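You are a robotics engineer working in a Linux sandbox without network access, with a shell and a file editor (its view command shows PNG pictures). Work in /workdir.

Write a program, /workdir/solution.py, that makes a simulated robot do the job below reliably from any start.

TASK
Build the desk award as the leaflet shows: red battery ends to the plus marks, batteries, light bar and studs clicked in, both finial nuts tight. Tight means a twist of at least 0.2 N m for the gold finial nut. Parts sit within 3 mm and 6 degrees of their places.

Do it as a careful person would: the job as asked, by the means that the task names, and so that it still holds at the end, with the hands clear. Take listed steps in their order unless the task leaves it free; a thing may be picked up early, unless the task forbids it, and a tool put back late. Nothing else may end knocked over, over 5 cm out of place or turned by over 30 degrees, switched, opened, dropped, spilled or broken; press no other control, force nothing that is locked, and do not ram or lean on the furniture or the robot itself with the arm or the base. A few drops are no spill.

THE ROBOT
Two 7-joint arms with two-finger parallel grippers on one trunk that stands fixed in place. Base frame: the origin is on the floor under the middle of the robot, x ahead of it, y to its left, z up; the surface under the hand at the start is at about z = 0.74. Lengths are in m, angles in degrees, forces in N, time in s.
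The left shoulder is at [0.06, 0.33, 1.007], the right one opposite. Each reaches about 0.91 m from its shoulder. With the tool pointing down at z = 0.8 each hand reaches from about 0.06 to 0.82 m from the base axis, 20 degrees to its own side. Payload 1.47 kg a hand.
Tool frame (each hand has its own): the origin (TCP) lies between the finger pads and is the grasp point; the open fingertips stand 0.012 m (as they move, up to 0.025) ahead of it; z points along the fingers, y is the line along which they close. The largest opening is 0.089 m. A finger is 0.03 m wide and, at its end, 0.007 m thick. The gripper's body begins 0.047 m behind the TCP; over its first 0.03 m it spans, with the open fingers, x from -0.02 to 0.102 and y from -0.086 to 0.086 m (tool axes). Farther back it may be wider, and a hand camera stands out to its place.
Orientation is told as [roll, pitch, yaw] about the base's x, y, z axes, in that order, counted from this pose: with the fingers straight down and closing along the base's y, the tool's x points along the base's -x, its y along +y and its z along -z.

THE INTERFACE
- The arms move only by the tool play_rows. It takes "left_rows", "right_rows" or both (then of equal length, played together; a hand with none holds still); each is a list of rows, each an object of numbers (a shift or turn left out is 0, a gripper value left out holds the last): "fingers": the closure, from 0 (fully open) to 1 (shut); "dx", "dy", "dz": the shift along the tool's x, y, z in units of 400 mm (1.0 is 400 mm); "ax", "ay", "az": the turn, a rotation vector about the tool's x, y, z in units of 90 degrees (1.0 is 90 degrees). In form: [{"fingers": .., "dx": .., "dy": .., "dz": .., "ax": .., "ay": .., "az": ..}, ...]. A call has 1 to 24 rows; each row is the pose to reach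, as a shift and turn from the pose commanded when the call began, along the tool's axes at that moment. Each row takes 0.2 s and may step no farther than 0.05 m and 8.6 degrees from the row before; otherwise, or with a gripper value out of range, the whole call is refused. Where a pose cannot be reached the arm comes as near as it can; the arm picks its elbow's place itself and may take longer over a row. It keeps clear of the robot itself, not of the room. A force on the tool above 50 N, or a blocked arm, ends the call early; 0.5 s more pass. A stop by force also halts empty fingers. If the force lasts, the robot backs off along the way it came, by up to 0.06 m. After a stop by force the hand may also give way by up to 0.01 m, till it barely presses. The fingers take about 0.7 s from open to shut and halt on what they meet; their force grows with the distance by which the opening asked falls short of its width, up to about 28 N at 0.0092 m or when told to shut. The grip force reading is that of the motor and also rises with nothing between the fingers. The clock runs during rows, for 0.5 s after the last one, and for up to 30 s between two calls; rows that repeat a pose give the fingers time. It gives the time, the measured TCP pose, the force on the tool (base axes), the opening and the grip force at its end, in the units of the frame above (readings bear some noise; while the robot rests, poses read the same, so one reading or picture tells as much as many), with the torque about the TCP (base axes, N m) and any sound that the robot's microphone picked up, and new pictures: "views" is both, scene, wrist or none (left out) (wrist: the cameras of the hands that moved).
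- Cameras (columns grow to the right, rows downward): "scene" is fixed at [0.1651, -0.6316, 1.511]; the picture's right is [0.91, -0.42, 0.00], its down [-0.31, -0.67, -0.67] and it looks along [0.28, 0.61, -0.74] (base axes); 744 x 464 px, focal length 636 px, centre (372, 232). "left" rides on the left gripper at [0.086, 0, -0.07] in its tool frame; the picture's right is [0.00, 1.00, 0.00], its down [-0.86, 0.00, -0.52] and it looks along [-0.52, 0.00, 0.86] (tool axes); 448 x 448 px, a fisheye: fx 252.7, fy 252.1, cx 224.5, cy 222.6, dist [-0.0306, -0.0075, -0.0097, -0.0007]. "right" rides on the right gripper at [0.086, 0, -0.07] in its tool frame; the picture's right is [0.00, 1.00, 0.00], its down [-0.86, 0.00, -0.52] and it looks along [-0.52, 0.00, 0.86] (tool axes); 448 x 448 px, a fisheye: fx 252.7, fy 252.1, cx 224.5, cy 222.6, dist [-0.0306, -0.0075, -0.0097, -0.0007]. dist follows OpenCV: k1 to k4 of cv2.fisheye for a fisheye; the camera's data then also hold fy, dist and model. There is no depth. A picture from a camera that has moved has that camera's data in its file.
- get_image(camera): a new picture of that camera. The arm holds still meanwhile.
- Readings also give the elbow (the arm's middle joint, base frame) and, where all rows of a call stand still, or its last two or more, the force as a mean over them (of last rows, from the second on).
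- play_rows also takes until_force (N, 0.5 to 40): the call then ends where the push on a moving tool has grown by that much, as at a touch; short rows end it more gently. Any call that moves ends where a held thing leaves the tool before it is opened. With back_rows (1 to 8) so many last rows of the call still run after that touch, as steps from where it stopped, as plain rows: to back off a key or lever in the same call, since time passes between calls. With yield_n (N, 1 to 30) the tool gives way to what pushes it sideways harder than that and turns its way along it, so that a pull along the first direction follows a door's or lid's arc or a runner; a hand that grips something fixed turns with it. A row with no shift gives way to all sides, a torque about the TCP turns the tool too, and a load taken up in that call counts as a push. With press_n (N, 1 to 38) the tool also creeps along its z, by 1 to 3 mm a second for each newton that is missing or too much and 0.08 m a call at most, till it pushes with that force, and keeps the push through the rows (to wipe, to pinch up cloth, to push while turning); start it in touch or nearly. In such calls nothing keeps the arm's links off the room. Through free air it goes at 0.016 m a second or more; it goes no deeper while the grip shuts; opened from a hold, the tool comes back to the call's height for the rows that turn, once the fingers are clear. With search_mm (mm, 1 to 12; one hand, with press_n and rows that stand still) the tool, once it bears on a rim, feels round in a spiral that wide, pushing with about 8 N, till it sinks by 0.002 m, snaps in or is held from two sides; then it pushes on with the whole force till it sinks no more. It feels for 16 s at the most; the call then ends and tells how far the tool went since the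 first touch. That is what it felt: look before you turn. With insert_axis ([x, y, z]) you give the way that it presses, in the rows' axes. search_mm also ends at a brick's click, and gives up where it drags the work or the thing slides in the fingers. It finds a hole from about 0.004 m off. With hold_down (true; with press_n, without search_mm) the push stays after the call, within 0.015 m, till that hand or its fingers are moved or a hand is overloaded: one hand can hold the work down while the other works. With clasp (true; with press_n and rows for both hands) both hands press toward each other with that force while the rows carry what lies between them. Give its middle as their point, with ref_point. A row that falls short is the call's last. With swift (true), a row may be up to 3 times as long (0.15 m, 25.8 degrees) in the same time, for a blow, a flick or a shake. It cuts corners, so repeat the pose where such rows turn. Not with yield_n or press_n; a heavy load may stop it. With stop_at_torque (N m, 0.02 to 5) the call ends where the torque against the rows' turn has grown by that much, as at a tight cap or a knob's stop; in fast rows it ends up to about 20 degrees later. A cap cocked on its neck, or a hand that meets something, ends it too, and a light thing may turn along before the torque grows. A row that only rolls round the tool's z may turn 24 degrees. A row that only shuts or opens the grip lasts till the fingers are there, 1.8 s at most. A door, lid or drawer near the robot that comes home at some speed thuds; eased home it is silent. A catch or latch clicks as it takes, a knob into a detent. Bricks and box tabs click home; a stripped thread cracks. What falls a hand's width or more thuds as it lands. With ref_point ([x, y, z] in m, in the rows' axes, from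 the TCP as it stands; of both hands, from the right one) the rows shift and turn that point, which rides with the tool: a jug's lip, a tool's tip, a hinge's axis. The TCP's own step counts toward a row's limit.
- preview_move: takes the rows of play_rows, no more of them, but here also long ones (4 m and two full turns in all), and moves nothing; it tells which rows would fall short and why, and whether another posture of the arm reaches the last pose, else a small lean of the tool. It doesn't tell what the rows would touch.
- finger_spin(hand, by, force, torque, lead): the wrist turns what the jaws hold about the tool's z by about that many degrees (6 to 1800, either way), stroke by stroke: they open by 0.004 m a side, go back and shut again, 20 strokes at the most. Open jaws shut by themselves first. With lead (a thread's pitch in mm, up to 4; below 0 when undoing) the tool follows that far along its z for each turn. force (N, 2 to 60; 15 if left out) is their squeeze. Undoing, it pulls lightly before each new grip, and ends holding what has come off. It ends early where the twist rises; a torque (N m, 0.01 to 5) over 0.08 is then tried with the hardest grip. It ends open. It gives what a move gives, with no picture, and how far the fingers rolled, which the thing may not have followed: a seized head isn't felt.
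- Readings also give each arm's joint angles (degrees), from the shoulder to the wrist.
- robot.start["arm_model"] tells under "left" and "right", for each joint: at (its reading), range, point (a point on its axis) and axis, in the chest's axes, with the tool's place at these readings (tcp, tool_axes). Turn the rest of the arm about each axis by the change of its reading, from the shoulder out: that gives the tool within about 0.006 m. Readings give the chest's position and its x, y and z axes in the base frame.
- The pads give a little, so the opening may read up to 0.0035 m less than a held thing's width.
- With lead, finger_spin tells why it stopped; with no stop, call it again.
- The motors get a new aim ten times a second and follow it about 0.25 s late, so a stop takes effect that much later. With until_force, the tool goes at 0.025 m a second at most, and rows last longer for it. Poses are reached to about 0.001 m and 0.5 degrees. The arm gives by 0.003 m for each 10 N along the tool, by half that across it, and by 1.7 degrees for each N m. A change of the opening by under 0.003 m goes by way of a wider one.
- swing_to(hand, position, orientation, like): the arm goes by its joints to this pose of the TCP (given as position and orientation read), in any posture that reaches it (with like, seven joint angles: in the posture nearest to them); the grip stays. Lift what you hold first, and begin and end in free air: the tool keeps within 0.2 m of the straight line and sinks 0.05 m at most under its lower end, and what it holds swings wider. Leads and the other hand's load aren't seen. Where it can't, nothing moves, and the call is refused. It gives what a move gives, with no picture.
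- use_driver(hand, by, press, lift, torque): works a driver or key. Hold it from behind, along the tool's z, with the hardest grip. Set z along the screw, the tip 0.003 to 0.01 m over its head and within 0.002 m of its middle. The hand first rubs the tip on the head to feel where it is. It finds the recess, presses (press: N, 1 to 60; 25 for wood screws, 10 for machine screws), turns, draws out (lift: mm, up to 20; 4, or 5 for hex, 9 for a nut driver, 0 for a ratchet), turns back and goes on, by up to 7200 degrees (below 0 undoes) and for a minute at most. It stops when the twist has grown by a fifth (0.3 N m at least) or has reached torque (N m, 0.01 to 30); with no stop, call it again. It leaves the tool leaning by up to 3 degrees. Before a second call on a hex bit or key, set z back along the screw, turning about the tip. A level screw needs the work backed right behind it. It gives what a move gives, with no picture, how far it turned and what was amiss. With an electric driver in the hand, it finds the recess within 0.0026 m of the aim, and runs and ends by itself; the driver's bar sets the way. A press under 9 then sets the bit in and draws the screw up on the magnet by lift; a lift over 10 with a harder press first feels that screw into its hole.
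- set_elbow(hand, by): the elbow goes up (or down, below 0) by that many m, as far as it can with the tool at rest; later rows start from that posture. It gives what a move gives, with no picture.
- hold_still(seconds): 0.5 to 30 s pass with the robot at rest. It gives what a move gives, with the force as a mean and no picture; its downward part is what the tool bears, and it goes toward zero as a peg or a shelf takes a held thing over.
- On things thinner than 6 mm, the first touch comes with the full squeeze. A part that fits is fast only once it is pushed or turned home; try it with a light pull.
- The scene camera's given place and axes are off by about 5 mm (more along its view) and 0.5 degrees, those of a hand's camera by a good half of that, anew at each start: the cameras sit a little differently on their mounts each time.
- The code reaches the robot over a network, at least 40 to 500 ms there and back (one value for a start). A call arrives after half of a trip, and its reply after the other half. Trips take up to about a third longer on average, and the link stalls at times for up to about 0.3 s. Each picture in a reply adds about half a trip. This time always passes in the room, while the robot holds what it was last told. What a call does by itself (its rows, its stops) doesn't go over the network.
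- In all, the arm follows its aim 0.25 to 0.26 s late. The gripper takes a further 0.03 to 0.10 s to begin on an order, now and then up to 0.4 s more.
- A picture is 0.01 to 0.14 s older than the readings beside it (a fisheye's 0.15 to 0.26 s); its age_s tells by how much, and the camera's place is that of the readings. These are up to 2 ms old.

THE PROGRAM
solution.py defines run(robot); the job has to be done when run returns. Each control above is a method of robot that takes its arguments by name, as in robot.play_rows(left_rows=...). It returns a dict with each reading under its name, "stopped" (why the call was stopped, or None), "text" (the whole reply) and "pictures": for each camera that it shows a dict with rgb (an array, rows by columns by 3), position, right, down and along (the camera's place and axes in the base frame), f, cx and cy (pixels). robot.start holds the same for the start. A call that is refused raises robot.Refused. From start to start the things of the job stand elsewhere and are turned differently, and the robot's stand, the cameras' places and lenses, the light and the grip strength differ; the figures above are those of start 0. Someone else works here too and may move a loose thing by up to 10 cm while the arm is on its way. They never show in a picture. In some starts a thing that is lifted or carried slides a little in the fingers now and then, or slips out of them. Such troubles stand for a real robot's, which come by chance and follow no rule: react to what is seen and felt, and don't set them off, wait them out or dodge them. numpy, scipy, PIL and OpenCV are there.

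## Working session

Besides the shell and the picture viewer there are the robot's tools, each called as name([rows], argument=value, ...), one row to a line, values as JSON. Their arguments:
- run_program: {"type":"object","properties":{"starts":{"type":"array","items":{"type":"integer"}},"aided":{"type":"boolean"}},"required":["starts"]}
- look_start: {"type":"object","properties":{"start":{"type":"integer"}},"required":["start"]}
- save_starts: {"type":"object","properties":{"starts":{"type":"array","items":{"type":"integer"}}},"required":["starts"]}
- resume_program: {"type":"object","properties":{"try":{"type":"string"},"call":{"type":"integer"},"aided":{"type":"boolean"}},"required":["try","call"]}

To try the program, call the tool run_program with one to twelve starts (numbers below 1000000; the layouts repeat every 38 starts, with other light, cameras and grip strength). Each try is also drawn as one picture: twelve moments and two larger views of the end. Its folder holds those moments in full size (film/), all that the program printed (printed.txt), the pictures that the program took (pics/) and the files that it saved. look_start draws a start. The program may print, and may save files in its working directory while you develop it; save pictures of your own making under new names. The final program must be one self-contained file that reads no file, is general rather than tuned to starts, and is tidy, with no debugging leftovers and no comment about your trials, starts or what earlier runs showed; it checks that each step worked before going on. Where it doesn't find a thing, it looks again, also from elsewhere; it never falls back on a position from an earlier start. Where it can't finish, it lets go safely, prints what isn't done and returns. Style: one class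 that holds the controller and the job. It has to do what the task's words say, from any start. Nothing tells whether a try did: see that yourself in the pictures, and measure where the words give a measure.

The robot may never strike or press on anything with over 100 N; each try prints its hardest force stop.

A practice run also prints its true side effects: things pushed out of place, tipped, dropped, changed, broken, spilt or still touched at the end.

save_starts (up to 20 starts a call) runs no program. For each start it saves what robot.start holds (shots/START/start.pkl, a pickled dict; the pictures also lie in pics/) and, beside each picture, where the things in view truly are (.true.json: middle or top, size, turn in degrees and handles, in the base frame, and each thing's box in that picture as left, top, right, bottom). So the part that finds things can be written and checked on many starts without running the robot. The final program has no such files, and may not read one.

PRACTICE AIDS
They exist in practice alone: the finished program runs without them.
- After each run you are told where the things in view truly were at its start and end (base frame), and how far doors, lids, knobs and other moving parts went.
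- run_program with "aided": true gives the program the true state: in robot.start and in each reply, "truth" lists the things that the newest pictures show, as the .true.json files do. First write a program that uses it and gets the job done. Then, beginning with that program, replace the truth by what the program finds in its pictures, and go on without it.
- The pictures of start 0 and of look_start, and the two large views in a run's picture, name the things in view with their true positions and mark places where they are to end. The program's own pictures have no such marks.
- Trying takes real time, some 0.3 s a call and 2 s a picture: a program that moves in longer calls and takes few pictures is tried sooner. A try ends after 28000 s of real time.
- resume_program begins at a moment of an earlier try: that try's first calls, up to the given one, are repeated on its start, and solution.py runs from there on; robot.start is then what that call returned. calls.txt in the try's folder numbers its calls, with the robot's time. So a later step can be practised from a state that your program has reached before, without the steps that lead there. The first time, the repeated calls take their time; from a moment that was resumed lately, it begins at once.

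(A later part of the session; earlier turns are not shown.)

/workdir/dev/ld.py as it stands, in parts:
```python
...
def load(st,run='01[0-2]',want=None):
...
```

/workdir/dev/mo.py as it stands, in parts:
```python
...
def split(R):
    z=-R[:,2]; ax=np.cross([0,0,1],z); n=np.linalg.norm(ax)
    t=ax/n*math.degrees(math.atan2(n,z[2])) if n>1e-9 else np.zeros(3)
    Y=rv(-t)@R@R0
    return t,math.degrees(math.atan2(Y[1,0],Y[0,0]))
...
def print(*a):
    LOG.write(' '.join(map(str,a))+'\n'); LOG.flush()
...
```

```bash
cd /workdir && cat src/c_plan.py src/d_look.py
```

```text
    # ------------------------------------------------------------ planning

    def ground(self, points):
        """The height of the table, the mat or the base under the points."""
        x, y = (points[..., k] - self.base.pose[k, 3] for k in (0, 1))
        on_mat = (x > MAT[0][0]) & (x < MAT[0][1]) & (y > MAT[1][0]) & (y < MAT[1][1])
        return np.where((np.abs(x) < 56) & (np.abs(y) < 111), BASE_TOP, np.where(on_mat, MAT_TOP, TABLE_TOP))

    def relief(self, left_out=None):
        """Height maps of the bench (1 mm cells, in tenths of a mm), with all things grown by each of the margins."""
        layers = np.empty((len(MARGINS), *MAP_SIZE), np.uint16)
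        if self.base.pose is None:
            layers[:, :560], layers[:, 560:] = 9400, 10200
            return layers

        def paint(heights, corners, height):
            cells = (corners[:, :2] - MAP_CORNER)[:, ::-1]
            cv2.fillConvexPoly(heights, cv2.convexHull(np.round(8 * cells).astype(np.int32)), int(10 * height), shift=3)

        def patch(xs, ys):
            return carry(self.base.pose, [(x, y, 0) for x in xs for y in ys])

        floor, heights = np.full(MAP_SIZE, 10 * TABLE_TOP, np.uint16), np.zeros(MAP_SIZE, np.uint16)
        paint(floor, patch(*MAT), MAT_TOP)
        for x in range(0, LEAFLET.run, 3):
            paint(heights, patch((LEAFLET.foot + x, LEAFLET.foot + LEAFLET.run + 30), LEAFLET.ys),
                  MAT_TOP + (x + 3) * LEAFLET.rise / LEAFLET.run)
        paint(heights, carry(self.base.pose, self.base.solid.blocks[0].corners), BASE_TOP)
        paint(heights, patch(around(-26, 62), (-100, 100)), BASE_TOP - 21)
        blocks = [carry(self.base.pose, block.corners) for block in self.tray.blocks + self.base.solid.blocks[2:]]
        blocks += [carry(thing.pose, block.corners) for thing in self.loose + self.placed if thing is not left_out
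                   for block in thing.solid.blocks]
        for corners in sorted(blocks, key=lambda corners: corners[:, 2].max()):
            paint(heights, corners, corners[:, 2].max())
        for layer, margin in zip(layers, MARGINS):
            grown = cv2.dilate(heights, np.ones((2 * margin - 1,) * 2, np.uint8))
            layer[:] = cv2.max(cv2.add(grown, 10 * int(margin) - 5), cv2.add(floor, 8 if margin < 10 else 140))
        return layers

    @staticmethod
    def list_grips(kind):
        """Every tool pose, in the part's frame, with which the part can be held."""
        grips = []
        for way in kind.pinches:
            down = -Z if abs(way.axis[2]) < 0.5 else Y
            for angle in list(range(-180, 180, 15)) + [-8, 8]:
                approach = carry(frame(turn=angle * way.axis), down)
                askew = abs((angle + 45) % 90 - 45)
                for closing in (way.axis, -way.axis):
                    turned = np.eye(4)
                    turned[:3, :3] = np.stack([np.cross(closing, approach), closing, approach], 1)
                    grips += [
                        (moved(turned, spot + turned[:3, :3] @ (aside, 0, bite - tip_reach(way.width))), way.width,
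                         way.fitting and abs(angle) <= kind.tilts and not (aside and kind.centred),
                         0.3 * i + 0.9 * k + abs(aside) / (10 if askew > 10 else 5) + askew / 45)
                        for i, spot in enumerate(way.spots) for k, bite in enumerate(way.bites) if bite > 1.2 or askew < 10
                        for aside in (0, -7, 7, -11, 11)]
        poses, widths, fitting, costs = map(np.array, zip(*grips))
        return SimpleNamespace(poses=poses, widths=widths, fitting=fitting, costs=costs)

    @staticmethod
    def strain(hand, tools):
        """How awkward these tool poses are for an arm; infinite where it cannot take them."""
        along = tools[..., :3, 2]
        flange = tools[..., :3, 3] - 247 * along - SHOULDER[hand]
        forearm = flange - 200 * Z
        ahead = unit(forearm - np.sum(forearm * along, -1, keepdims=True) * along)
        reach = length(flange - 76 * ahead)
        twist = np.degrees(np.arccos(np.clip(np.sum(ahead * tools[..., :3, 0], -1), -1, 1)))
        bend = np.sum(unit(forearm) * along, -1)
        cost = ((np.maximum(twist - 90, 0) / 30) ** 2 + twist / 400 + np.maximum(reach - 610, 0) / 15
                + np.maximum(170 - reach, 0) / 25 + np.maximum(bend - 0.85, 0) * 30)
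        return np.where((reach > 641) | (reach < 100) | (twist > 138) | (flange[..., 0] < 40), np.inf, cost)

    @staticmethod
    def crowding(stop, tool, width):
        """The cost of the nearest obstacle as the hand comes and goes at a stop, and the opening to use there."""
        best = (np.inf, None)
        for penalty, spare in ((0, 18), (0.7, 12), (2, 7)) if stop.picking else ((0, 9), (0.7, 5)):
            opening = min(round(width + spare), round(WIDEST))
            points = carry(tool, hand_points(opening, round(width)))
            clear = leeway(stop.relief[:3], points) > 0
            if clear[0] and stop.loose and slant(-tool[:3, 2]) > 5:
                clear &= leeway(stop.relief[:3], np.vstack([points - back * tool[:3, 2] for back in (20, 45)])) > 0
            best = min(best, (penalty + (np.inf, 3, 0.8, 0)[clear.sum()], opening), key=lambda option: option[0])
            if best[0] <= penalty + 0.7:
                break
        return best

    @staticmethod
    def stop(poses, relief, costs=0, picking=False, loose=True, above=45):
        """A place where a part is taken or let go: the poses that it may have there and what stands near."""
        return SimpleNamespace(poses=np.array(poses), relief=relief, costs=costs, picking=picking, loose=loose, above=above)

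    def rough_costs(self, hand, stop, grips, widths):
        """The least that each grip can cost with each pose of a stop."""
        tilt = slant(-np.einsum('sij,gj->gsi', stop.poses[:, :3, :3], grips[:, :3, 2]))
        cost = np.full(tilt.shape, np.inf)
        for width in np.unique(widths):
            pairs = np.argwhere((tilt < 66) & (widths == width)[:, None])
            for first in range(0, len(pairs), 2000):
                g, s = pairs[first:first + 2000].T
                tools = stop.poses[s] @ grips[g]
                strain = np.maximum(self.strain(hand, tools), self.strain(hand, moved(tools, stop.above * Z)))
                near = np.flatnonzero(np.isfinite(strain))
                points = carry(tools[near], hand_points(round(width + 5), round(width), True))
                near = near[leeway(stop.relief[:1], points)[0] > 0]
                cost[g[near], s[near]] = strain[near] + (tilt[g[near], s[near]] / (28 if stop.loose else 18)) ** 2
        return cost + stop.costs

    def choose(self, hand, part, stops, limit=30, allowed=True):
        """The cheapest grip that works at all the stops, with the part's pose and the opening at each, or None."""
        grips = self.grips[part.name]
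        usable, costs = np.flatnonzero((grips.fitting | all(stop.loose for stop in stops)) & allowed), []
        for stop in stops:
            cost = self.rough_costs(hand, stop, grips.poses[usable], grips.widths[usable])
            kept = np.isfinite(cost).any(1)
            usable, costs = usable[kept], [each[kept] for each in costs + [cost]]
        hopes, best, patience = grips.costs[usable] + sum(cost.min(1) for cost in costs), None, 300
        for g in np.argsort(hopes):
            if hopes[g] > limit or patience <= 0:
                break
            patience -= 12 if best else 1
            plan = SimpleNamespace(hand=hand, part=part, index=usable[g], grip=grips.poses[usable[g]], poses=[],
                                   width=grips.widths[usable[g]], cost=grips.costs[usable[g]], openings=[], which=[])
            if gap(hand_boxes(plan.width + 2), plan.grip, part.solid.cloud) < 0.3:
                continue
            for stop, cost in zip(stops, costs):
                least, opening, which = np.inf, None, 0
                for s in np.argsort(cost[g])[:12]:
                    if cost[g, s] < least - 0.3 and plan.cost < limit:
                        extra, width = self.crowding(stop, stop.poses[s] @ plan.grip, plan.width)
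                        if cost[g, s] + extra < least:
                            least, opening, which = cost[g, s] + extra, width, s
                plan.cost += least
                plan.poses.append(stop.poses[which])
                plan.openings.append(opening)
                plan.which.append(which)
            if plan.cost < limit:
                best, limit = plan, plan.cost - 0.2
        return best

    def source(self, part, relief, pose=None):
        pose = part.pose if pose is None else pose
        return self.stop([pose @ twin for twin in self.kit[part.name].alike], relief, picking=True)

    def seat(self, step, relief):
        """The stop at a part's place in the award."""
        kind = self.kit[step[0]]
        poses = [self.goal(step) @ twin @ frame(turn=roll * X) for twin in kind.alike for roll in kind.rolls]
        return self.stop(poses, relief, loose=False, above=self.entry(step) + 14)

    def goal(self, step):
        return self.base.pose @ frame(step[1], step[2] * Z)

    def entry(self, step):
        """How far above its place a part first meets what guides it there."""
        bottom = step[1][2] + self.kit[step[0]].solid.bounds[0, 2]
        mouth = {'battery': -3, 'cover': 0, 'stud': 18, 'light bar': 0, 'pillar': 137, 'beam': 137, 'crest': 129, 'nut': 137}
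        return mouth.get(step[0], 115) - bottom

    def resting_poses(self, part, turned, relief):
        """Poses in which the part, turned so, can be set down on free and level spots between the arms."""
        room = 2 * cv2.distanceTransform((relief[0, ::2, ::2] < 10 * MAT_TOP + 15).astype(np.uint8), cv2.DIST_L2, 5)
        spots = np.array([(x, y, 0.0) for x in range(250, 600, 14) for y in range(-420, 421, 14)])
        poses = []
        for yaw in range(0, 360, 30):
            turn = frame(turn=yaw * Z) @ turned
            corners = carry(turn, part.solid.corners)
            places = spots[:, None] + carry(turn, part.solid.skin[::len(part.solid.skin) // 40])
            cells = ((places[..., :2] - MAP_CORNER) / 2).astype(int)
            space = room[cells[..., 0], cells[..., 1]].min(1)
            rim = spots[:, None] + [corners.min(0) - 10, corners.max(0) + 10]
            heights = self.ground(rim)
            good = (heights[:, 0] == heights[:, 1]) & (space > 14) & (rim[:, 0, 0] > self.base.pose[0, 3] - 235)
            merit = np.minimum(space, 50) - np.abs(spots[:, 1]) / 12 - np.abs(spots[:, 0] - 350) / 15
            for _ in range(4):
                if good.any():
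                    best = np.flatnonzero(good)[merit[good].argmax()]
                    poses.append(moved(turn, spots[best] + (heights[best, 0] - corners[:, 2].min()) * Z))
                    good &= length(spots - spots[best]) > 90
        return np.array(poses)

    def plan_relay(self, step, part):
        """A plan that sets the part down upright where one of the arms can then take it to its place."""
        relief = self.relief(part)
        source, seat = self.source(part, relief), self.seat(step, relief)
        rests, plans = self.resting_poses(part, frame(), relief), []
        for second in HANDS:
            if len(rests) == 0 or not self.choose(second, part, [seat]):
                continue
            out = rests[:, :3, 3] - SHOULDER[second]
            costs = self.strain(second, np.array([tool_pose(rest[:3, 3] + 80 * Z, bearing(o)) for rest, o in zip(rests, out)]))
            for first in HANDS:
                for _ in range(4):
                    plan = self.choose(first, part, [source, self.stop(rests, relief, costs)])
                    onward = plan and self.choose(second, part, [self.source(part, relief, plan.poses[1]), seat])
                    if onward:
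                        plan.cost, plan.kind = plan.cost + onward.cost + 3, 'relay'
                        plans.append(plan)
                    if not plan or onward and onward.cost < 6:
                        break
                    costs[plan.which[1]] = np.inf
        return plans

    def plan(self, step, parts):
        """How to go on with a step: fit one of the parts at once, or first set it down where that can be done."""
        plans = []
        for part in parts:
            relief = self.relief(part)
            stops = [self.source(part, relief), self.seat(step, relief)]
            plans += filter(None, [self.choose(hand, part, stops) for hand in HANDS])
        for plan in plans:
            plan.kind = 'fit'
        for part in parts:
            if min((plan.cost for plan in plans), default=np.inf) > 11:
                plans += self.plan_relay(step, part)
        return min(plans, key=lambda plan: plan.cost, default=None)

    # ------------------------------------------------------------ taking pictures

    def view_of(self, hand, reply):
        picture = reply['pictures'][hand]
        u, _, vt = np.linalg.svd(np.array([picture['right'], picture['down'], picture['along']], float).T)
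        pose = frame(1000 * np.array(picture['position']))
        pose[:3, :3] = u @ vt
        return SimpleNamespace(
            hand=hand, rgb=np.array(picture['rgb'], np.uint8), nominal=pose, tool=self.tool(hand),
            opening=self.opening(hand), focal=np.array([picture['f'], picture['fy']]),
            centre=np.array([picture['cx'], picture['cy']]) - 0.5, bend=np.array(picture['dist']))

    def look(self, hand, pose=None, opening=None):
        """A picture of the hand's camera, from this tool pose or from where the hand stands."""
        if pose is None:
            return self.view_of(hand, self.go(hand, [self.tool(hand)] * 2, views='wrist'))
        return self.view_of(hand, self.travel(hand, pose, opening, views='wrist'))

    @staticmethod
    def camera_at(position, heading, pitch=0):
        """The tool pose that has its camera at this place; at a pitch of 31 the camera looks straight down."""
        tool = tool_pose((0, 0, 0), heading) @ frame(turn=pitch * Y)
        return moved(tool, position - carry(tool, CAMERA))

    def raised(self, hand, tool, relief, opening=None):
        """The pose, lifted as far as it takes to keep hand and load well clear of everything."""
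        return moved(tool, -min(0, leeway(relief[-1:], carry(tool, self.outline(hand, opening)))[0]) * Z)

    def survey_views(self, hand):
        self.use(hand)
        side = SIDE[hand]
        return [self.look(hand, self.camera_at(np.array([x, y * side, 1090]), 0, pitch), WIDEST)
                for x, y, pitch in ((390, 400, 10), (520, 380, 22), (510, 130, 22), (370, 130, 15))]

    def base_views(self, hand):
        """Pictures of the base from three sides and two heights, which show how the camera sits on the hand."""
        self.use(hand)
        middle, relief, views = self.base.pose[:3, 3], self.relief(), []
        outward = bearing(middle - SHOULDER[hand])
        for heading, height, back in ((outward - 105, 1030, 50), (0, 915, 20), (outward + 105, 1030, 50)):
            for nearer in range(0, 200, 20):
                place = middle + carry(frame(turn=heading * Z), back * X) - carry(frame(turn=outward * Z), nearer * X)
                tool = self.raised(hand, self.camera_at(np.array([*place[:2], height]), heading), relief)
                if self.strain(hand, tool) < 3:
                    views.append(self.look(hand, tool))
                    break
        return views

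    def close_views(self, hand, tool, opening):
        """Two pictures of what lies at a tool pose: one from the side of the way in, one from just short of it."""
        relief = self.relief()
        hover = self.raised(hand, tool @ frame(-45 * Z), relief, opening)
        level = frame(turn=heading_and_lean(tool)[0] * Z)
        asides = [self.raised(hand, moved(hover, carry(level, shift)), relief, opening)
                  for shift in ((-60, 40, 10), (-60, -40, 10), (0, 60, 10), (0, -60, 10), (-70, 0, 10), (40, 40, 25), (40, -40, 25))]
        aside = min(enumerate(asides), key=lambda pair: pair[0] / 4 + pair[1][2, 3] / 30 + self.strain(hand, pair[1]))[1]
        return [self.look(hand, pose, opening) for pose in (aside, hover)]
```

```bash
cd /workdir && cat src/e_see.py src/f_find.py; cat dev/ld.py dev/t_find.py dev/par.sh dev/mk.sh dev/devbase.py
```

```text
    # ------------------------------------------------------------ measuring

    def aim(self, views):
        for view in views:
            view.pose = view.nominal @ frame(*self.mount[view.hand].reshape(2, 3))

    def scenery(self, left_out=None):
        fixed = [SimpleNamespace(name='fixture', solid=solid, pose=self.base.pose) for solid in (self.tray, self.leaflet)]
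        return [thing for thing in [self.base] + fixed + self.placed + self.loose if thing is not left_out]

    def clues(self, view, things):
        """A picture, its colour odds less what the known things account for, and how far off those things are."""
        if view.odds is None:
            view.odds = colour_odds(view, self.cast[view.hand])
        odds, depth = view.odds.copy(), np.full(view.odds.shape[1], FAR, np.uint16)
        for thing in things:
            key = id(thing.solid), thing.pose.tobytes()
            if key not in view.masks:
                view.masks[key] = covered(view, thing)
            pixels, distances = view.masks[key]
            depth[pixels] = np.minimum(depth[pixels], distances)
            for colour in set(thing.solid.colours) | ({GOLD} if thing.name == 'pillar' else set()):
                odds[colour, pixels] = odds[colour, pixels].clip(None, 0)
        return view, odds, depth

    def fit_edges(self, thing, views, spread, reaches=(4, 3, 2, 1.5, 1.5), axes=np.eye(3), mounts=False):
        """Moves a thing till its edges lie on those in the pictures, and returns the share of them that do.

        The spread tells how far it is likely to be off along and about the axes; with mounts, the cameras' seats are fitted too.
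        """
        prior, others = thing.pose.copy(), self.scenery(getattr(thing, 'owner', thing))
        stiffness = np.diag(np.array([*spread, *[2, 2, 4, 0.2, 0.2, 0.2] * 2] if mounts else spread, float) ** -2)
        for number, reach in enumerate(reaches):
            if number % 2 == 0:
                shown = [visible_edges(view, thing, others) for view in views]
            rows, misses, weights = [], [], []
            for view, edges in zip(views, shown):
                if len(edges) > 4:
                    points, slope, miss, weight = edge_matches(view, thing, edges, reach)
                    levers = [np.hstack([slope @ turn, np.radians(np.cross(points - pivot, slope)) @ turn])
                              for turn, pivot in ((axes, thing.pose[:3, 3]), (view.pose[:3, :3], view.pose[:3, 3]))]
                    rows.append(np.hstack([levers[0]] + [-levers[1] * (hand == view.hand) for hand in HANDS if mounts]))
                    misses.append(miss)
                    weights.append(weight)
            if not rows:
                return 0.0
            rows, misses, weights = np.vstack(rows), np.hstack(misses), np.hstack(weights)
            pull = [(prior - thing.pose)[:3, 3] @ axes, turn_of(prior @ inverse(thing.pose)) @ axes]
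            pull += [-self.mount[hand] for hand in HANDS if mounts]
            step = robust_step(rows, misses, weights / 8, 0.2 + reach / 4, stiffness, np.hstack(pull))
            thing.pose = moved(frame(thing.pose[:3, 3], axes @ step[3:6]) @ moved(thing.pose, -thing.pose[:3, 3]), axes @ step[:3])
            if mounts:
                self.mount = {hand: self.mount[hand] + change for hand, change in zip(HANDS, step[6:].reshape(2, 6))}
                self.aim(views)
        found = weights * (np.abs(misses - rows @ step) < 0.9)
        thing.support = float(np.sum(found - 0.45))
        return float(found.mean())

    # ------------------------------------------------------------ finding things

    def climb(self, poses, merit, jolt, spreads):
        """Betters the best of the poses by ever smaller random jolts and returns the winner with its merit."""
        merits = merit(poses, 50)
        order = np.argsort(-merits)[:300]
        cells = np.column_stack([poses[order, :2, 3] / 30, np.abs(poses[order, 2, :3]) * 0.8, poses[order, :2, 0] * 1.4]).round()
        poses = poses[order[np.sort(np.unique(cells, axis=0, return_index=True)[1])]]
        for number, spread in enumerate(spreads):
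            lines = poses[:max(1, round(14 * 0.68 ** number))]
            brood = np.repeat(lines[:, None], 40 if number < 3 else 60, 1)
            brood[:, 1:] = jolt(brood[:, 1:].reshape(-1, 4, 4), spread).reshape(len(lines), -1, 4, 4)
            merits = merit(brood.reshape(-1, 4, 4), 60 + 25 * number).reshape(len(lines), -1)
            poses = brood[range(len(lines)), merits.argmax(1)][np.argsort(-merits.max(1))]
        return poses[0], merits.max()

    def jolted(self, poses, solid, spread, freedom):
        """The poses, shifted and turned at random along some of the free axes, their points moving by about the spread."""
        noise = self.random.normal(0, spread, (len(poses), 6)) * (self.random.random((len(poses), 6)) < freedom)
        axes = poses[:, :3, :3]
        levers = np.sqrt(np.sum(np.diff(solid.bounds, axis=0) ** 2 * (1 - axes ** 2), -1) / 8)
        jolted = moved(poses, noise[:, :3])
        jolted[:, :3, :3] = Rotation.from_rotvec(noise[:, 3:] / levers).as_matrix() @ axes
        return jolted

    def resting_height(self, solid, poses):
        """The height of the middle at which the solid, posed so, touches mat, table or base."""
        points = carry(poses, np.vstack([solid.corners, solid.edge[::len(solid.edge) // 50]]))
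        return poses[..., 2, 3] + (self.ground(points) - points[..., 2]).max(-1)

    def search(self, name, views, things, hints=()):
        """The likeliest pose of a part in the pictures, from where its colours are not accounted for, or None."""
        solid, count = self.kit[name].solid, 4000
        clues = [self.clues(view, things) for view in views]
        colour = np.bincount(solid.colours).argmax()
        eyes, lines = [], []
        for view, odds, _ in clues:
            patches = np.uint8(odds[colour] > 50).reshape(len(view.rgb), -1)
            pixels = np.argwhere(cv2.erode(patches, np.ones((3, 3), np.uint8)))[:, ::-1]
            lines.append(sight_lines(view, pixels[::1 + len(pixels) // 2000]))
            eyes.append(np.tile(view.pose[:3, 3], (len(lines[-1]), 1)))
        eyes, lines = np.vstack(eyes), np.vstack(lines)
        hits = eyes + lines * (MAT_TOP + 15 - eyes[:, 2:]) / lines[:, 2:].clip(None, -0.3)
        useful = np.flatnonzero((lines[:, 2] < -0.3) & self.on_bench(hits))
        if len(useful) < 20:
            return None, 0
        _, cells, crowds = np.unique((hits[useful, :2] // 25) @ (1000, 1), return_inverse=True, return_counts=True)
        chances = np.minimum(1, 40 / crowds[cells])
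        drawn = self.random.choice(useful, count, p=chances / chances.sum())
        sides = Rotation.from_rotvec(np.outer([0] * 5 + [90, -90, 180], X).tolist() + [90 * Y, -90 * Y], degrees=True)
        turns = Rotation.from_rotvec(np.outer(self.random.uniform(0, 2 * np.pi, count), Z)) * sides[self.random.integers(0, 10, count)]
        poses = np.tile(np.eye(4), (count, 1, 1))
        poses[:, :3, :3] = turns.as_matrix()
        spots = turns.apply(solid.skin[self.random.choice(np.flatnonzero(solid.colours == colour), count)])
        heights = MAT_TOP - 2 - carry(poses, solid.corners)[..., 2].min(1) + spots[:, 2]
        poses[:, :3, 3] = eyes[drawn] + lines[drawn] * ((heights - eyes[drawn, 2]) / lines[drawn, 2])[:, None] - spots
        poses[:, 2, 3] = self.resting_height(solid, poses)

        def merit(poses, points):
            lying = np.abs(poses[:, 2, :3]).argmax(1)
            lift = poses[:, 2, 3] - self.ground(poses[:, :3, 3]) - np.diff(solid.bounds, axis=0)[0, lying] / 2
            likely = np.exp(-0.015 * lift.clip(0)) * np.interp(poses[:, 2, 2], (-1, 0, 0.7), (0.8, 0.95, 1))
            backed, filled = np.sum(backing(solid, poses, clues, points), 1)
            return backed / np.sqrt(filled + 50) * np.where(backed > 0, likely, 1) - 1e3 * ~self.on_bench(poses[:, :3, 3])

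        def jolt(poses, spread):
            lift = (poses[:, 2, 3] - self.resting_height(solid, poses)) * self.random.integers(0, 2, len(poses))
            poses = self.jolted(poses, solid, spread, (0.7, 0.7, 0, 0.3, 0.3, 0.6))
            lift += self.random.normal(0, spread, len(poses)) * (self.random.random(len(poses)) < 0.15)
            poses[:, 2, 3] = self.resting_height(solid, poses) + lift.clip(0)
            return poses

        pose = self.climb(np.array([*poses, *hints]), merit, jolt, (7, 5, 4, 3, 2.5, 2, 1.5, 1.2, 1, 0.7))[0]
        backed, filled = backing(solid, pose[None], clues, 300)
        return pose, np.sort(backed[:, 0] / (filled[:, 0] + 10))[-2:].mean()

    def refine(self, part, views):
        """Fits a part's edges, sets it level if it nearly is, and tries the ways round that fill the same room."""
        self.fit_edges(part, views, (3, 3, 2, 6, 6, 6), (3, 2.5, 2, 1.5))
        up = part.pose[2, :3]
        axis = np.abs(up).argmax()
        level = part.pose @ frame(turn=turn_between(np.eye(3)[axis] * np.sign(up[axis]), up))
        level[2, 3] = self.resting_height(part.solid, level)
        lies_level = np.abs(carry(level, part.solid.corners) - carry(part.pose, part.solid.corners))[:, 2].max() < 2.6
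        spread = (2, 2, 0.4, 0.2, 0.2, 5) if lies_level else (2, 2, 2, 4, 4, 5)
        trials = [SimpleNamespace(name=part.name, solid=part.solid, pose=(level if lies_level else part.pose) @ guise, support=0, owner=part)
                  for guise in self.kit[part.name].guises]
        for trial in trials:
            self.fit_edges(trial, views, spread, (2, 1.5))
        best = max(trials, key=lambda trial: trial.support + 3 * trial.pose[2, 2])
        part.pose = best.pose
        return self.fit_edges(part, views, spread, (1.5,))

    def on_bench(self, points):
        x, y = (points[..., k] - self.base.pose[k, 3] for k in (0, 1))
        return (x > -265) & (x < 300) & (y > -580) & (y < 460)

    def find_base(self, views):
        solid, clues = self.base.solid, [self.clues(view, []) for view in views]
        poses = np.array([frame((x, y, BASE_TOP)) for x in range(330, 700, 12) for y in range(-220, 260, 12)])
        self.base.pose = self.climb(
            poses, lambda poses, points: backing(solid, poses, clues, 2 * points)[0].sum(0),
            lambda poses, spread: self.jolted(poses, solid, spread, (1, 1, 0, 0, 0, 0.3)), (6, 4, 3, 2, 1.5, 1))[0]
        return self.fit_edges(self.base, views, (10, 10, 0.1, 0.01, 0.01, 2), (6, 5, 4, 3, 2, 1.5), mounts=True)
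import os; os.environ['OMP_NUM_THREADS']=os.environ['OPENBLAS_NUM_THREADS']='1'
import pickle,glob,time,sys
_src=''.join(open(f).read() for f in sorted(glob.glob('/workdir/src/[a-y]_*.py')))
open('/tmp/_cat.py','w').write(_src)
exec(compile(_src,'/tmp/_cat.py','exec')); exec(open('/workdir/dev/truth.py').read())
cv2.setNumThreads(1)
ALLT=pickle.load(open('/workdir/tmp/allt.pkl','rb'))
def rundir(st,run='*'): return sorted(d for d in glob.glob(f'/workdir/runs/{run}_start{st}') if os.path.exists(d+'/views.pkl'))[-1]
def load(st,run='01[0-2]',want=None):
    if run=='01[0-2]' and st in (38,39,41): run='009'
    f=open(rundir(st,run)+'/views.pkl','rb'); out=[]
    while True:
        try: d=pickle.load(f)
        except Exception: break
        if want and not want(d): continue
        d['rgb']=cv2.imdecode(d['rgb'],1); d['centre']=d['centre']-(0.5 if int(rundir(st,run).split('/')[-1][:3])<=12 else 0); out.append(SimpleNamespace(**d))
    return out
def sheet(ims,cols,path='/workdir/tmp/a.png'):
    ims=list(ims); ims+=[np.zeros_like(ims[0])]*(-len(ims)%cols)
    cv2.imwrite(path,np.vstack([np.hstack(ims[i:i+cols]) for i in range(0,len(ims),cols)])[...,::-1])
def label(im,t): return cv2.putText(np.ascontiguousarray(im),str(t),(3,13),0,.45,(0,255,255))
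def prep(b,views):
    for v in views: v.smooth=cv2.GaussianBlur(v.rgb.astype(np.float32),(0,0),0.6); v.odds=None; v.masks={}
    for h in HANDS:
        U=[v for v in views if v.hand==h and v.tag=='survey'][:4]
        if U: b.cast[h]=mat_tint(U)
    b.aim(views); return views
_B=None
def builder():
    global _B
    if _B is None: _B=AwardBuilder(SimpleNamespace(start={}))
    _B.loose,_B.placed=[],[]; _B.mount={h:np.zeros(6) for h in HANDS}; return _B
def crop(v,centre,half,zoom,things=(),others=(),b=None,gain=1.):
    c=np.clip(project(v,centre),half,447-half).round().astype(int)-half
    im=cv2.resize(np.clip(v.rgb[c[1]:c[1]+2*half,c[0]:c[0]+2*half]*gain,0,255).astype(np.uint8),None,fx=zoom,fy=zoom,interpolation=cv2.INTER_CUBIC)
    for t in things:
        s=visible_edges(v,t,[o for o in others if o is not t])
        for p in (project(v,carry(t.pose,t.solid.edge[s]))-c+.5)*zoom-.5: cv2.circle(im,tuple((p*4).round().astype(int)),4,(255,0,255),-1,shift=2)
    return im
CAL=pickle.load(open('/workdir/tmp/cal.pkl','rb')) if os.path.exists('/workdir/tmp/cal.pkl') else {}
def world(st,want=None):
    """builder with calibrated mounts and true things (index = allt index, light bar last), and the views"""
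    b=builder(); V=load(st,want=want); b.base.pose,b.mount=CAL[st][0].copy(),dict(CAL[st][1]); prep(b,V)
    tr=list(ALLT[st%38]); lb=[t for v in V for t in v.truth or [] if 'light bar' in t['name']]
    for t in tr+lb[:1]:
        n=tname(t); p=SimpleNamespace(name=n,solid=b.kit[n].solid,pose=tpose(t),t=t); b.loose.append(p)
        if t['tilt']>80: p.pose=p.pose@frame(turn=90*X)
    return b,V
def closeup(V,i,p):
    return [v for v in V if v.tag=='close %d'%i]
PAL=np.array([(0,255,0),(255,0,0),(0,80,255),(255,220,0),(255,0,255),(150,70,20),(0,255,255),(0,0,0),(0,0,0)],float)
def oddsim(o):
    return (np.einsum('cyx,ck->yxk',o.clip(0)/100.,PAL)+50*(o[:7]==0).all(0)[...,None]).clip(0,255).astype(np.uint8)
exec(open('/workdir/dev/ld.py').read())
ORDER=['cover','pillar','pillar','blue panel','beam','crest','name panel','rail','light bar']+['battery']*3+['stud']*3+['nut']*2
def judge(n,p,T,tol=2.5):
    c=[t for t in T if t.name==n]
    if not c: return
    t=min(c,key=lambda t:length(t.pose[:3,3]-p[:3,3])); d=(p-t.pose)[:3,3]; ty=t.t['tilt']; ti=slant(p[:3,2])
    per={'stud':72,'nut':1,'pillar':360,'battery':360,'blue panel':360}.get(n,180); dy=(bearing(p[:3,0])-t.t['yaw']+per/2)%per-per/2
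    if n=='battery': ty=ti=0
    if n=='stud' and ty>5: dy=0
    if n in('rail','pillar') and ti>100: ti=180-ti
    if length(d)>tol or abs(dy)>(3 if n!='stud' else 6) or abs(ti-ty)>7: return '%s d%s y%.0f t%.0f/%.0f'%(n,d.round().astype(int).tolist(),dy,ti,ty)
if __name__=='__main__':
  for st in eval(sys.argv[1]):
    b,V=world(st,lambda d:d['tag'] in('survey','base')); T=b.loose; b.loose=[]; b.mount={h:np.zeros(6) for h in HANDS}; b.aim(V); t0=time.time()
    q=b.find_base(V[:8]); e=(b.base.pose-CAL[st][0])[:3,3]; b.fit_edges(b.base,V,(10,10,.1,.01,.01,1),(4,3,2,2,1.5,1.5),mounts=True)
    out=['%d e%.1f'%(st,length(e))]; sh=[]
    for n in ORDER:
        p,s=b.search(n,V,b.scenery()); sh.append(s)
        if s<.3: out.append('%s MISSING %.2f'%(n,s)); continue
        b.loose.append(SimpleNamespace(name=n,solid=b.kit[n].solid,pose=p)); b.refine(b.loose[-1],V)
        j=judge(n,b.loose[-1].pose,T)
        if j: out.append(j+' s%.2f'%s)
    print(' | '.join(out),'| min %.2f %s %.0fs'%(min(sh),ORDER[np.argmin(sh)],time.time()-t0),flush=True)
    pickle.dump([(p.name,p.pose) for p in b.loose],open('/workdir/tmp/found%d.pkl'%st,'wb'))
#!/bin/bash
# par.sh script a b : runs starts a..b-1 on two processes
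timeout 560 python $1 "range($2,$3,2)" $4 > /workdir/tmp/o1.txt 2>&1 &
timeout 560 python $1 "range($2+1,$3,2)" $4 > /workdir/tmp/o2.txt 2>&1; wait
cat /workdir/tmp/o1.txt /workdir/tmp/o2.txt | cut -c1-420
#!/bin/bash
# mk.sh [epilogue]  -> solution.py
cd /workdir
if [ -z "$1" ]; then cat src/[a-z]_*.py > solution.py
else (echo "import os; os.environ['OMP_NUM_THREADS']=os.environ['OPENBLAS_NUM_THREADS']='1'"; cat src/[a-y]_*.py dev/devbase.py dev/epi_$1.py) > solution.py; fi
python -m py_compile solution.py && wc -l solution.py

import os, pickle, time, traceback
exec(open('/workdir/dev/truth.py').read())
LOG=open('log.txt','w')
def log(*a):
    LOG.write(' '.join(str(np.round(x,1).tolist()) if isinstance(x,(np.ndarray,np.floating,float)) else str(x) for x in a)+'\n'); LOG.flush()
class Dev(AwardBuilder):
    def __init__(s,robot):
        s.n=0; s.tag=''; s.nv=0; s.vf=open('views.pkl','wb'); s.truth=robot.start.get('truth')
        s.number=int(os.getcwd().split('start')[-1].split('_')[0])
        super().__init__(robot)
    def call(s,control,**k):
        s.n+=1
        r=super().call(control,**k)
        extra={a:v for a,v in r.items() if not a.startswith(('left_','right_','chest','left j','right j','stopped')) and a not in ('text','t','truth','pictures','taken','stops so far','head pan, tilt')}
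        if extra or r['stopped'] and 'as was asked' not in r['stopped']: log('   >>',s.n,control,(r['stopped'] or '')[:110],str(extra)[:260])
        return r
    def view_of(s,hand,reply):
        v=super().view_of(hand,reply); v.number=s.nv; s.nv+=1
        d=dict(v.__dict__); d.update(rgb=cv2.imencode('.png',v.rgb,[cv2.IMWRITE_PNG_COMPRESSION,1])[1],tag=s.tag,call=s.n,truth=reply.get('truth'),joints=s.state[hand+'_joint angles'],t=s.state['t'])
        v.truth=reply.get('truth')
        pickle.dump(d,s.vf); s.vf.flush()
        return v
```

```bash
cd /workdir && cat dev/truth.py dev/epi_data.py dev/t_plan.py dev/t_cal.py; ls; ls runs | head -80; ls start0/pics; cat tmp/mem.log | tail -3; ps aux --sort=-%mem | head -8 | cut -c1-200
```

```text
NAMES={'battery cell':'battery','cover':'cover','stud':'stud','light':'light bar','pillar':'pillar','play':'blue panel','rail':'rail','name':'name panel','beam':'beam','crest':'crest','nut':'nut'}
def tname(t):
    for k,v in NAMES.items():
        if k in t['name']: return v
def tpose(t): return frame(1000*np.array(t['centre']),t['yaw']*Z)
def tbase(tr):
    p=max([t for t in tr if 'pillar' in t['name']],key=lambda t:t['centre'][1])['centre']
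    return frame((round((p[0]*1000-80)/25)*25,round((p[1]*1000+190)/10)*10,779))
def run(robot):
    b=Dev(robot); tr=pickle.load(open('/workdir/tmp/allt.pkl','rb'))[b.number%38]
    b.tag='survey'
    for h in HANDS: b.survey_views(h)
    b.base.pose=tbase(tr)
    for t in tr:
        n=tname(t); p=SimpleNamespace(name=n,solid=b.kit[n].solid,pose=tpose(t),t=t); b.loose.append(p)
        if t['tilt']>80: p.pose=p.pose@frame(turn=90*X)
        c=carry(p.pose,p.solid.corners); p.pose[2,3]+=(b.ground(c)-c[:,2]).max()
    b.tag='base'
    for h in HANDS[::-1]: b.base_views(h)
    todo=[]
    for i,p in enumerate(b.loose):
        if p.name in('pillar','crest','blue panel','beam') and (b.number+i)%2 and not p.t['tilt']: continue
        plans=[q for q in (b.choose(h,p,[b.source(p,b.relief(p))]) for h in HANDS) if q]
        if plans:
            q=min(plans,key=lambda q:q.cost+abs(p.pose[1,3]-SHOULDER[q.hand][1])/1000); todo.append((q.hand,-SIDE[q.hand]*0+p.pose[1,3],i,q.poses[0]@q.grip,q.openings[0]))
        else:
            h=HANDS[int(p.pose[1,3]<0)]; log('no plan',p.name,p.pose[:3,3]); todo.append((h,p.pose[1,3],i,tool_pose(p.pose[:3,3]+25*Z,bearing(p.pose[:3,3]-SHOULDER[h])),45))
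    for h,_,i,tool,op in sorted(todo,key=lambda x:x[:3]):
        b.tag='close %d'%i
        try: b.use(h); b.close_views(h,tool,op)
        except RuntimeError as e: log('FAIL',h,b.loose[i].name,tool[:3,3],heading_and_lean(tool),b.state[h+'_joint angles'],e)
    log('end',b.state['t'],'cpu',time.process_time())
import time,sys,pickle
exec(''.join(open('/workdir/src/'+f).read() for f in ('a_geom.py','b_motion.py','c_plan.py'))+open('/workdir/dev/truth.py').read())
A=pickle.load(open('/workdir/tmp/allt.pkl','rb'))
t=time.time(); b=AwardBuilder(SimpleNamespace(start={})); print(time.time()-t,{n:len(g.poses) for n,g in b.grips.items()})
for s in map(int,sys.argv[1:]):
    b.base.pose=tbase(A[s]); b.placed=[]; b.loose=[]
    for t in A[s]:
        n=tname(t); p=SimpleNamespace(name=n,solid=b.kit[n].solid,pose=tpose(t)); b.loose.append(p)
        if t['tilt']>80: p.pose=p.pose@frame(turn=90*X)
        c=carry(p.pose,p.solid.corners); p.pose[2,3]+=(b.ground(c)-c[:,2]).max()
    b.loose.append(SimpleNamespace(name='light bar',solid=b.kit['light bar'].solid,pose=frame(b.base.pose[:3,3]+(-180,0,-22),90*Z)))
    out=[]; t0=time.time()
    for step in STEPS:
        for k in range(3):
            t=time.time(); p=b.plan(step,[q for q in b.loose if q.name==step[0]])
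            if not p: out.append(step[0][:4]+':NONE'); break
            tl=[slant(-(q@p.grip)[:3,2]) for q in p.poses]
            out.append('%s:%s%.0f%s'%(step[0][:4],p.hand[0],p.cost,('' if max(tl)<1 else '(%d,%d)'%tuple(np.round(tl)))+('' if p.kind=='fit' else '>'))+('[%.0fs]'%(time.time()-t) if time.time()-t>3 else ''))
            p.part.pose=p.poses[1]
            if p.kind=='fit': p.part.pose=b.goal(step); b.loose=[q for q in b.loose if q is not p.part]; b.placed.append(p.part); break
    print(s,'%.0fs'%(time.time()-t0),' '.join(out))
exec(open('/workdir/dev/ld.py').read())
out={}
for st in range(38,76):
    b=builder(); V=prep(b,load(st,want=lambda d:d['tag'] in('survey','base')) if st!=69 else load(st,'012',want=lambda d:d['tag'] in('survey','base')))
    t0=time.time(); tb=tbase(ALLT[st%38]); b.base.pose=moved(tb,np.random.randn(3)*(2,2,0))
    b.fit_edges(b.base,V,(10,10,.1,.01,.01,1),(7,6,5,4,3,2,2,1.5,1.5),mounts=True)
    q=b.fit_edges(b.base,V,(10,10,.1,.01,.01,1),(1.5,),mounts=True)
    out[st]=(b.base.pose,b.mount)
    if st<50: print(st,'%.1fs q%.2f'%(time.time()-t0,q),(b.base.pose-tb)[:3,3].round(2),turn_of(b.base.pose)[2].round(2),*[b.mount[h].round(1) for h in HANDS])
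D=np.array([[*(out[s][0]-tbase(ALLT[s%38]))[:3,3],turn_of(out[s][0])[2]] for s in out]); print(D.mean(0).round(2),D.std(0).round(2),np.abs(D-D.mean(0)).max(0).round(2))
M=np.array([out[s][1][h] for s in out for h in HANDS]); print(M.mean(0).round(2),M.std(0).round(2))
pickle.dump(out,open('/workdir/tmp/cal.pkl','wb'))
__pycache__
dev
pics
runs
shots
solution.py
src
start0
tmp
002_start1
004_start0
005_start12
005_start14
005_start31
006_start31
007_start31
008_start107
008_start31
008_start69
009_start38
009_start39
009_start41
010_start40
010_start42
010_start43
010_start44
010_start45
010_start46
010_start47
010_start48
010_start49
010_start50
010_start51
010_start52
011_start53
011_start54
011_start55
011_start56
011_start57
011_start58
011_start59
011_start60
011_start61
011_start62
011_start63
011_start64
012_start65
012_start66
012_start67
012_start68
012_start69
012_start70
012_start71
012_start72
012_start73
012_start74
012_start75
000_left.json
000_left.png
000_right.json
000_right.png
000_scene.json
000_scene.png
19:53:57 271 3713 0.01
19:54:07 271 3713 0.01
19:54:17 274 3710 0.01
USER       PID %CPU %MEM    VSZ   RSS TTY      STAT START   TIME COMMAND
root         1  0.3  0.3  66044 13304 ?        S<Ll 17:25   0:32 /process_api --firecracker-init --addr 0.0.0.0:2024 --max-ws-buffer-size 32768 --block-local-connections --log-vsock-port 5002 --contro
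agent      445  0.0  0.1   5940  4948 ?        Ss   17:25   0:00 bash /dev/fd/3
agent     5770  0.0  0.1   7112  4196 ?        R    19:54   0:00 ps aux --sort=-%mem
agent     5755  0.0  0.0   7696  3388 ?        S    19:54   0:00 sleep 10
agent     5772  0.0  0.0   7696  3320 ?        S    19:54   0:00 cut -c1-200
```

View /workdir/start0/pics/000_scene.png

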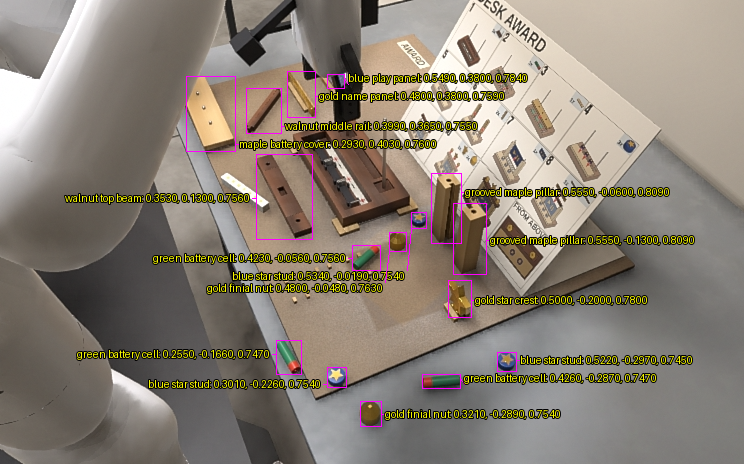

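```bash
cd /workdir; cat dev/mo.py
```

```text
import time, math, os, numpy as np
from scipy.spatial.transform import Rotation as Rot
R0=np.diag([-1.,1,-1])
CAMP=np.array([0.086,0,-0.07])
SH={'left':np.array([.06,.33,1.007]),'right':np.array([.06,-.33,1.007])}
def rpy(r=0,p=0,y=0): return Rot.from_euler('xyz',[r,p,y],degrees=True).as_matrix()@R0
def rv(v): return Rot.from_rotvec(v,degrees=True).as_matrix()
def split(R):
    z=-R[:,2]; ax=np.cross([0,0,1],z); n=np.linalg.norm(ax)
    t=ax/n*math.degrees(math.atan2(n,z[2])) if n>1e-9 else np.zeros(3)
    Y=rv(-t)@R@R0
    return t,math.degrees(math.atan2(Y[1,0],Y[0,0]))
def join(t,y): return rv(t)@rv([0,0,y])@R0
def az(h,p): return math.degrees(math.atan2(p[1]-SH[h][1],p[0]-SH[h][0]))
def tip(w): return .012+math.sqrt(.055**2-(.035465-(.089-w)/2)**2)-.042039
LOG=open('log.txt','w')
def print(*a):
    LOG.write(' '.join(map(str,a))+'\n'); LOG.flush()
class M:
    def __init__(s,robot):
        s.robot=robot; s.last=robot.start; s.n=0; s.t0=time.time()
    def pose(s,h):
        return np.array(s.last[h+'_position']),rpy(*s.last[h+'_orientation'])
    def call(s,name,**k):
        s.n+=1
        r=getattr(s.robot,name)(**k)
        if 'left_position' in r: s.last=r
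        extra={k_:v for k_,v in r.items() if not k_.startswith(('left_','right_','chest','left j','right j')) and k_ not in ('text','t','truth','pictures','stopped','taken','stops so far')}
        if extra or r['stopped']: print('   >>',s.n,name,r['stopped'] or '',extra)
        return r
    def rel(s,h):
        j=s.last[h+'_joint angles'][6]
        p,R=s.pose(h); g=split(R)[1]-az(h,p); a=j+180 if h=='left' else 180-j
        return a+(g-a+180)%360-180
    def show(s,h,tag=''):
        p1,R1=s.pose(h); r=s.last
        print('*',s.n,tag,h[0],'t',r['t'],'p %.1f %.1f %.1f'%tuple(p1*1000),r[h+'_orientation'],'F',r[h+'_wrist_force'],'T',r[h+'_wrist_torque'],'w',r[h+'_grip_width'],r[h+'_finger_force'],'J3,7',r[h+'_joint angles'][2::4])
    def rows(s,h,poses,f=None,**k):
        p0,Ra=s.pose(h); rows=[]
        for p,R in poses:
            a=Ra.T@(p-p0)/.4; b=Rot.from_matrix(Ra.T@R).as_rotvec(degrees=True)/90
            row={k_:float(v) for k_,v in zip(['dx','dy','dz','ax','ay','az'],[*a,*b])}
            if f is not None: row['fingers']=f
            rows.append(row)
        return s.call('play_rows',**{h+'_rows':rows},**k)
    def move(s,h,p,R=None,f=None,step=0.045,hold=0,views=None,**k):
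        p0,Ra=s.pose(h); p=np.array(p,float)
        if R is None: R=Ra
        t0,y0=split(Ra); t1,y1=split(R)
        want=s.rel(h)+(y1-y0)-(az(h,p)-az(h,p0))
        y1+=want%360-want
        if abs(y1-y0)>300 and abs((y1-y0+180)%360-180)<3 and np.linalg.norm(p-p0)<.15: y1=y0+(y1-y0+180)%360-180
        n=max(1,math.ceil(np.linalg.norm(p-p0)/step),math.ceil((abs(y1-y0)+np.linalg.norm(t1-t0))/8.))
        poses=[(p0+(p-p0)*u,join(t0+(t1-t0)*u,y0+(y1-y0)*u)) for u in np.arange(1,n+1)/n]
        poses+=[poses[-1]]*hold
        for i in range(0,len(poses),21):
            r=s.rows(h,poses[i:i+21],f,**k,**({'views':views} if views and i+21>=len(poses) else {}))
            if r['stopped']: break
        return r
    def view(s,h,target,dist,pitch=0,yaw=0,roll=0):
        R=rpy(roll,pitch,yaw)
        al=R@np.array([-.5176,0,.8556])
        p=np.array(target)-al*dist-R@CAMP
        return s.move(h,p,R,hold=4,views='wrist')
    def grip(s,h,w=None,**k):
        f=1.0 if w is None else float(np.clip(1-w/0.0888,0,1))
        r=s.rows(h,[s.pose(h)]*3,f,**k); s.show(h,'grip'); return r
    def fine(s,h,p,R=None,**k):
        p=np.array(p,float)
        if R is None: R=s.pose(h)[1]
        for i in range(4):
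            s.move(h,p,R,hold=2,**k)
            if np.abs(p-s.pose(h)[0]).max()<.0004: break
    def down(s,h,d,force,step=.004):
        p,R=s.pose(h); s.move(h,p-[0,0,d],R,step=step,until_force=force); s.show(h,'down%g'%force)
    def press(s,h,n,rows=6,**k):
        R=s.pose(h)[1]
        s.rows(h,[s.pose(h)]*rows,press_n=n,insert_axis=[float(v) for v in R.T@[0,0,-1]],**k); s.show(h,'press%g %s'%(n,k))
    def up(s,h,z,**k):
        p,R=s.pose(h); s.move(h,[p[0],p[1],z],R,**k)
    def take(s,h,xy,tipz,yaw,w,op,up=.97):
        R=rpy(0,0,yaw)
        s.up(h,max(up,s.pose(h)[0][2])); s.move(h,[*xy,up],R,f=1-op/.0888)
        s.move(h,[*xy,tipz+tip(w)+.03],R,hold=2,views='wrist')
        s.fine(h,[*xy,tipz+tip(w)],R); s.grip(h,views='wrist'); p,Rm=s.pose(h); s.up(h,up,hold=2,views='wrist')
        return p-[*xy,tipz+tip(w)]
```

```bash
cd /workdir && python - <<'E'
import pickle
A=pickle.load(open('tmp/allt.pkl','rb'))
print(type(A),len(A))
print(A[0][0])
for s in range(38):
    print(s,len(A[s]),[(t['name'].split()[-1],round(t['tilt'])) for t in A[s] if t['tilt']>3])
E
ls runs/008_start31 runs/008_start31/film | head -40; cat runs/008_start31/printed.txt | head -80 | cut -c1-220
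```

```text
<class 'dict'> 38
{'name': 'maple battery cover', 'centre': [0.293, 0.403, 0.76], 'size': [0.216, 0.056, 0.023], 'yaw': 89.0, 'tilt': 0, 'foot_top_z': [0.749, 0.772], 'box': [142, 25, 308, 63]}
0 16 [('cell', 43)]
1 16 [('nut', 25)]
2 16 [('cell', 20)]
3 16 [('cell', 79), ('stud', 33)]
4 16 [('stud', 29)]
5 16 []
6 16 [('cell', 21)]
7 16 [('stud', 30), ('stud', 25)]
8 16 []
9 16 [('stud', 35)]
10 16 [('nut', 22)]
11 16 [('stud', 33)]
12 16 [('panel', 106)]
13 16 [('cell', 95), ('nut', 26)]
14 16 [('cell', 11)]
15 16 [('stud', 31)]
16 16 []
17 16 [('cell', 14)]
18 16 [('cell', 22)]
19 16 [('stud', 38), ('stud', 83)]
20 16 [('cell', 146)]
21 16 [('stud', 30)]
22 16 []
23 16 [('rail', 90), ('cell', 72), ('cell', 14)]
24 16 [('stud', 33)]
25 16 [('stud', 30)]
26 16 [('stud', 37)]
27 16 [('stud', 28)]
28 16 [('stud', 83), ('nut', 22)]
29 16 [('stud', 35)]
30 16 [('stud', 83)]
31 16 []
32 16 [('nut', 26)]
33 16 [('cell', 77), ('stud', 33)]
34 16 [('cell', 91)]
35 16 [('cell', 21)]
36 16 [('stud', 36)]
37 16 [('stud', 35), ('nut', 27)]
runs/008_start31:
calls.txt
film
film.png
log.txt
pics
printed.txt
solution.py

runs/008_start31/film:
00_0s.png
01_19s.png
02_37s.png
03_54s.png
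04_72s.png
05_89s.png
06_114s.png
07_134s.png
08_169s.png
09_192s.png
10_237s.png
11_241s.png
```

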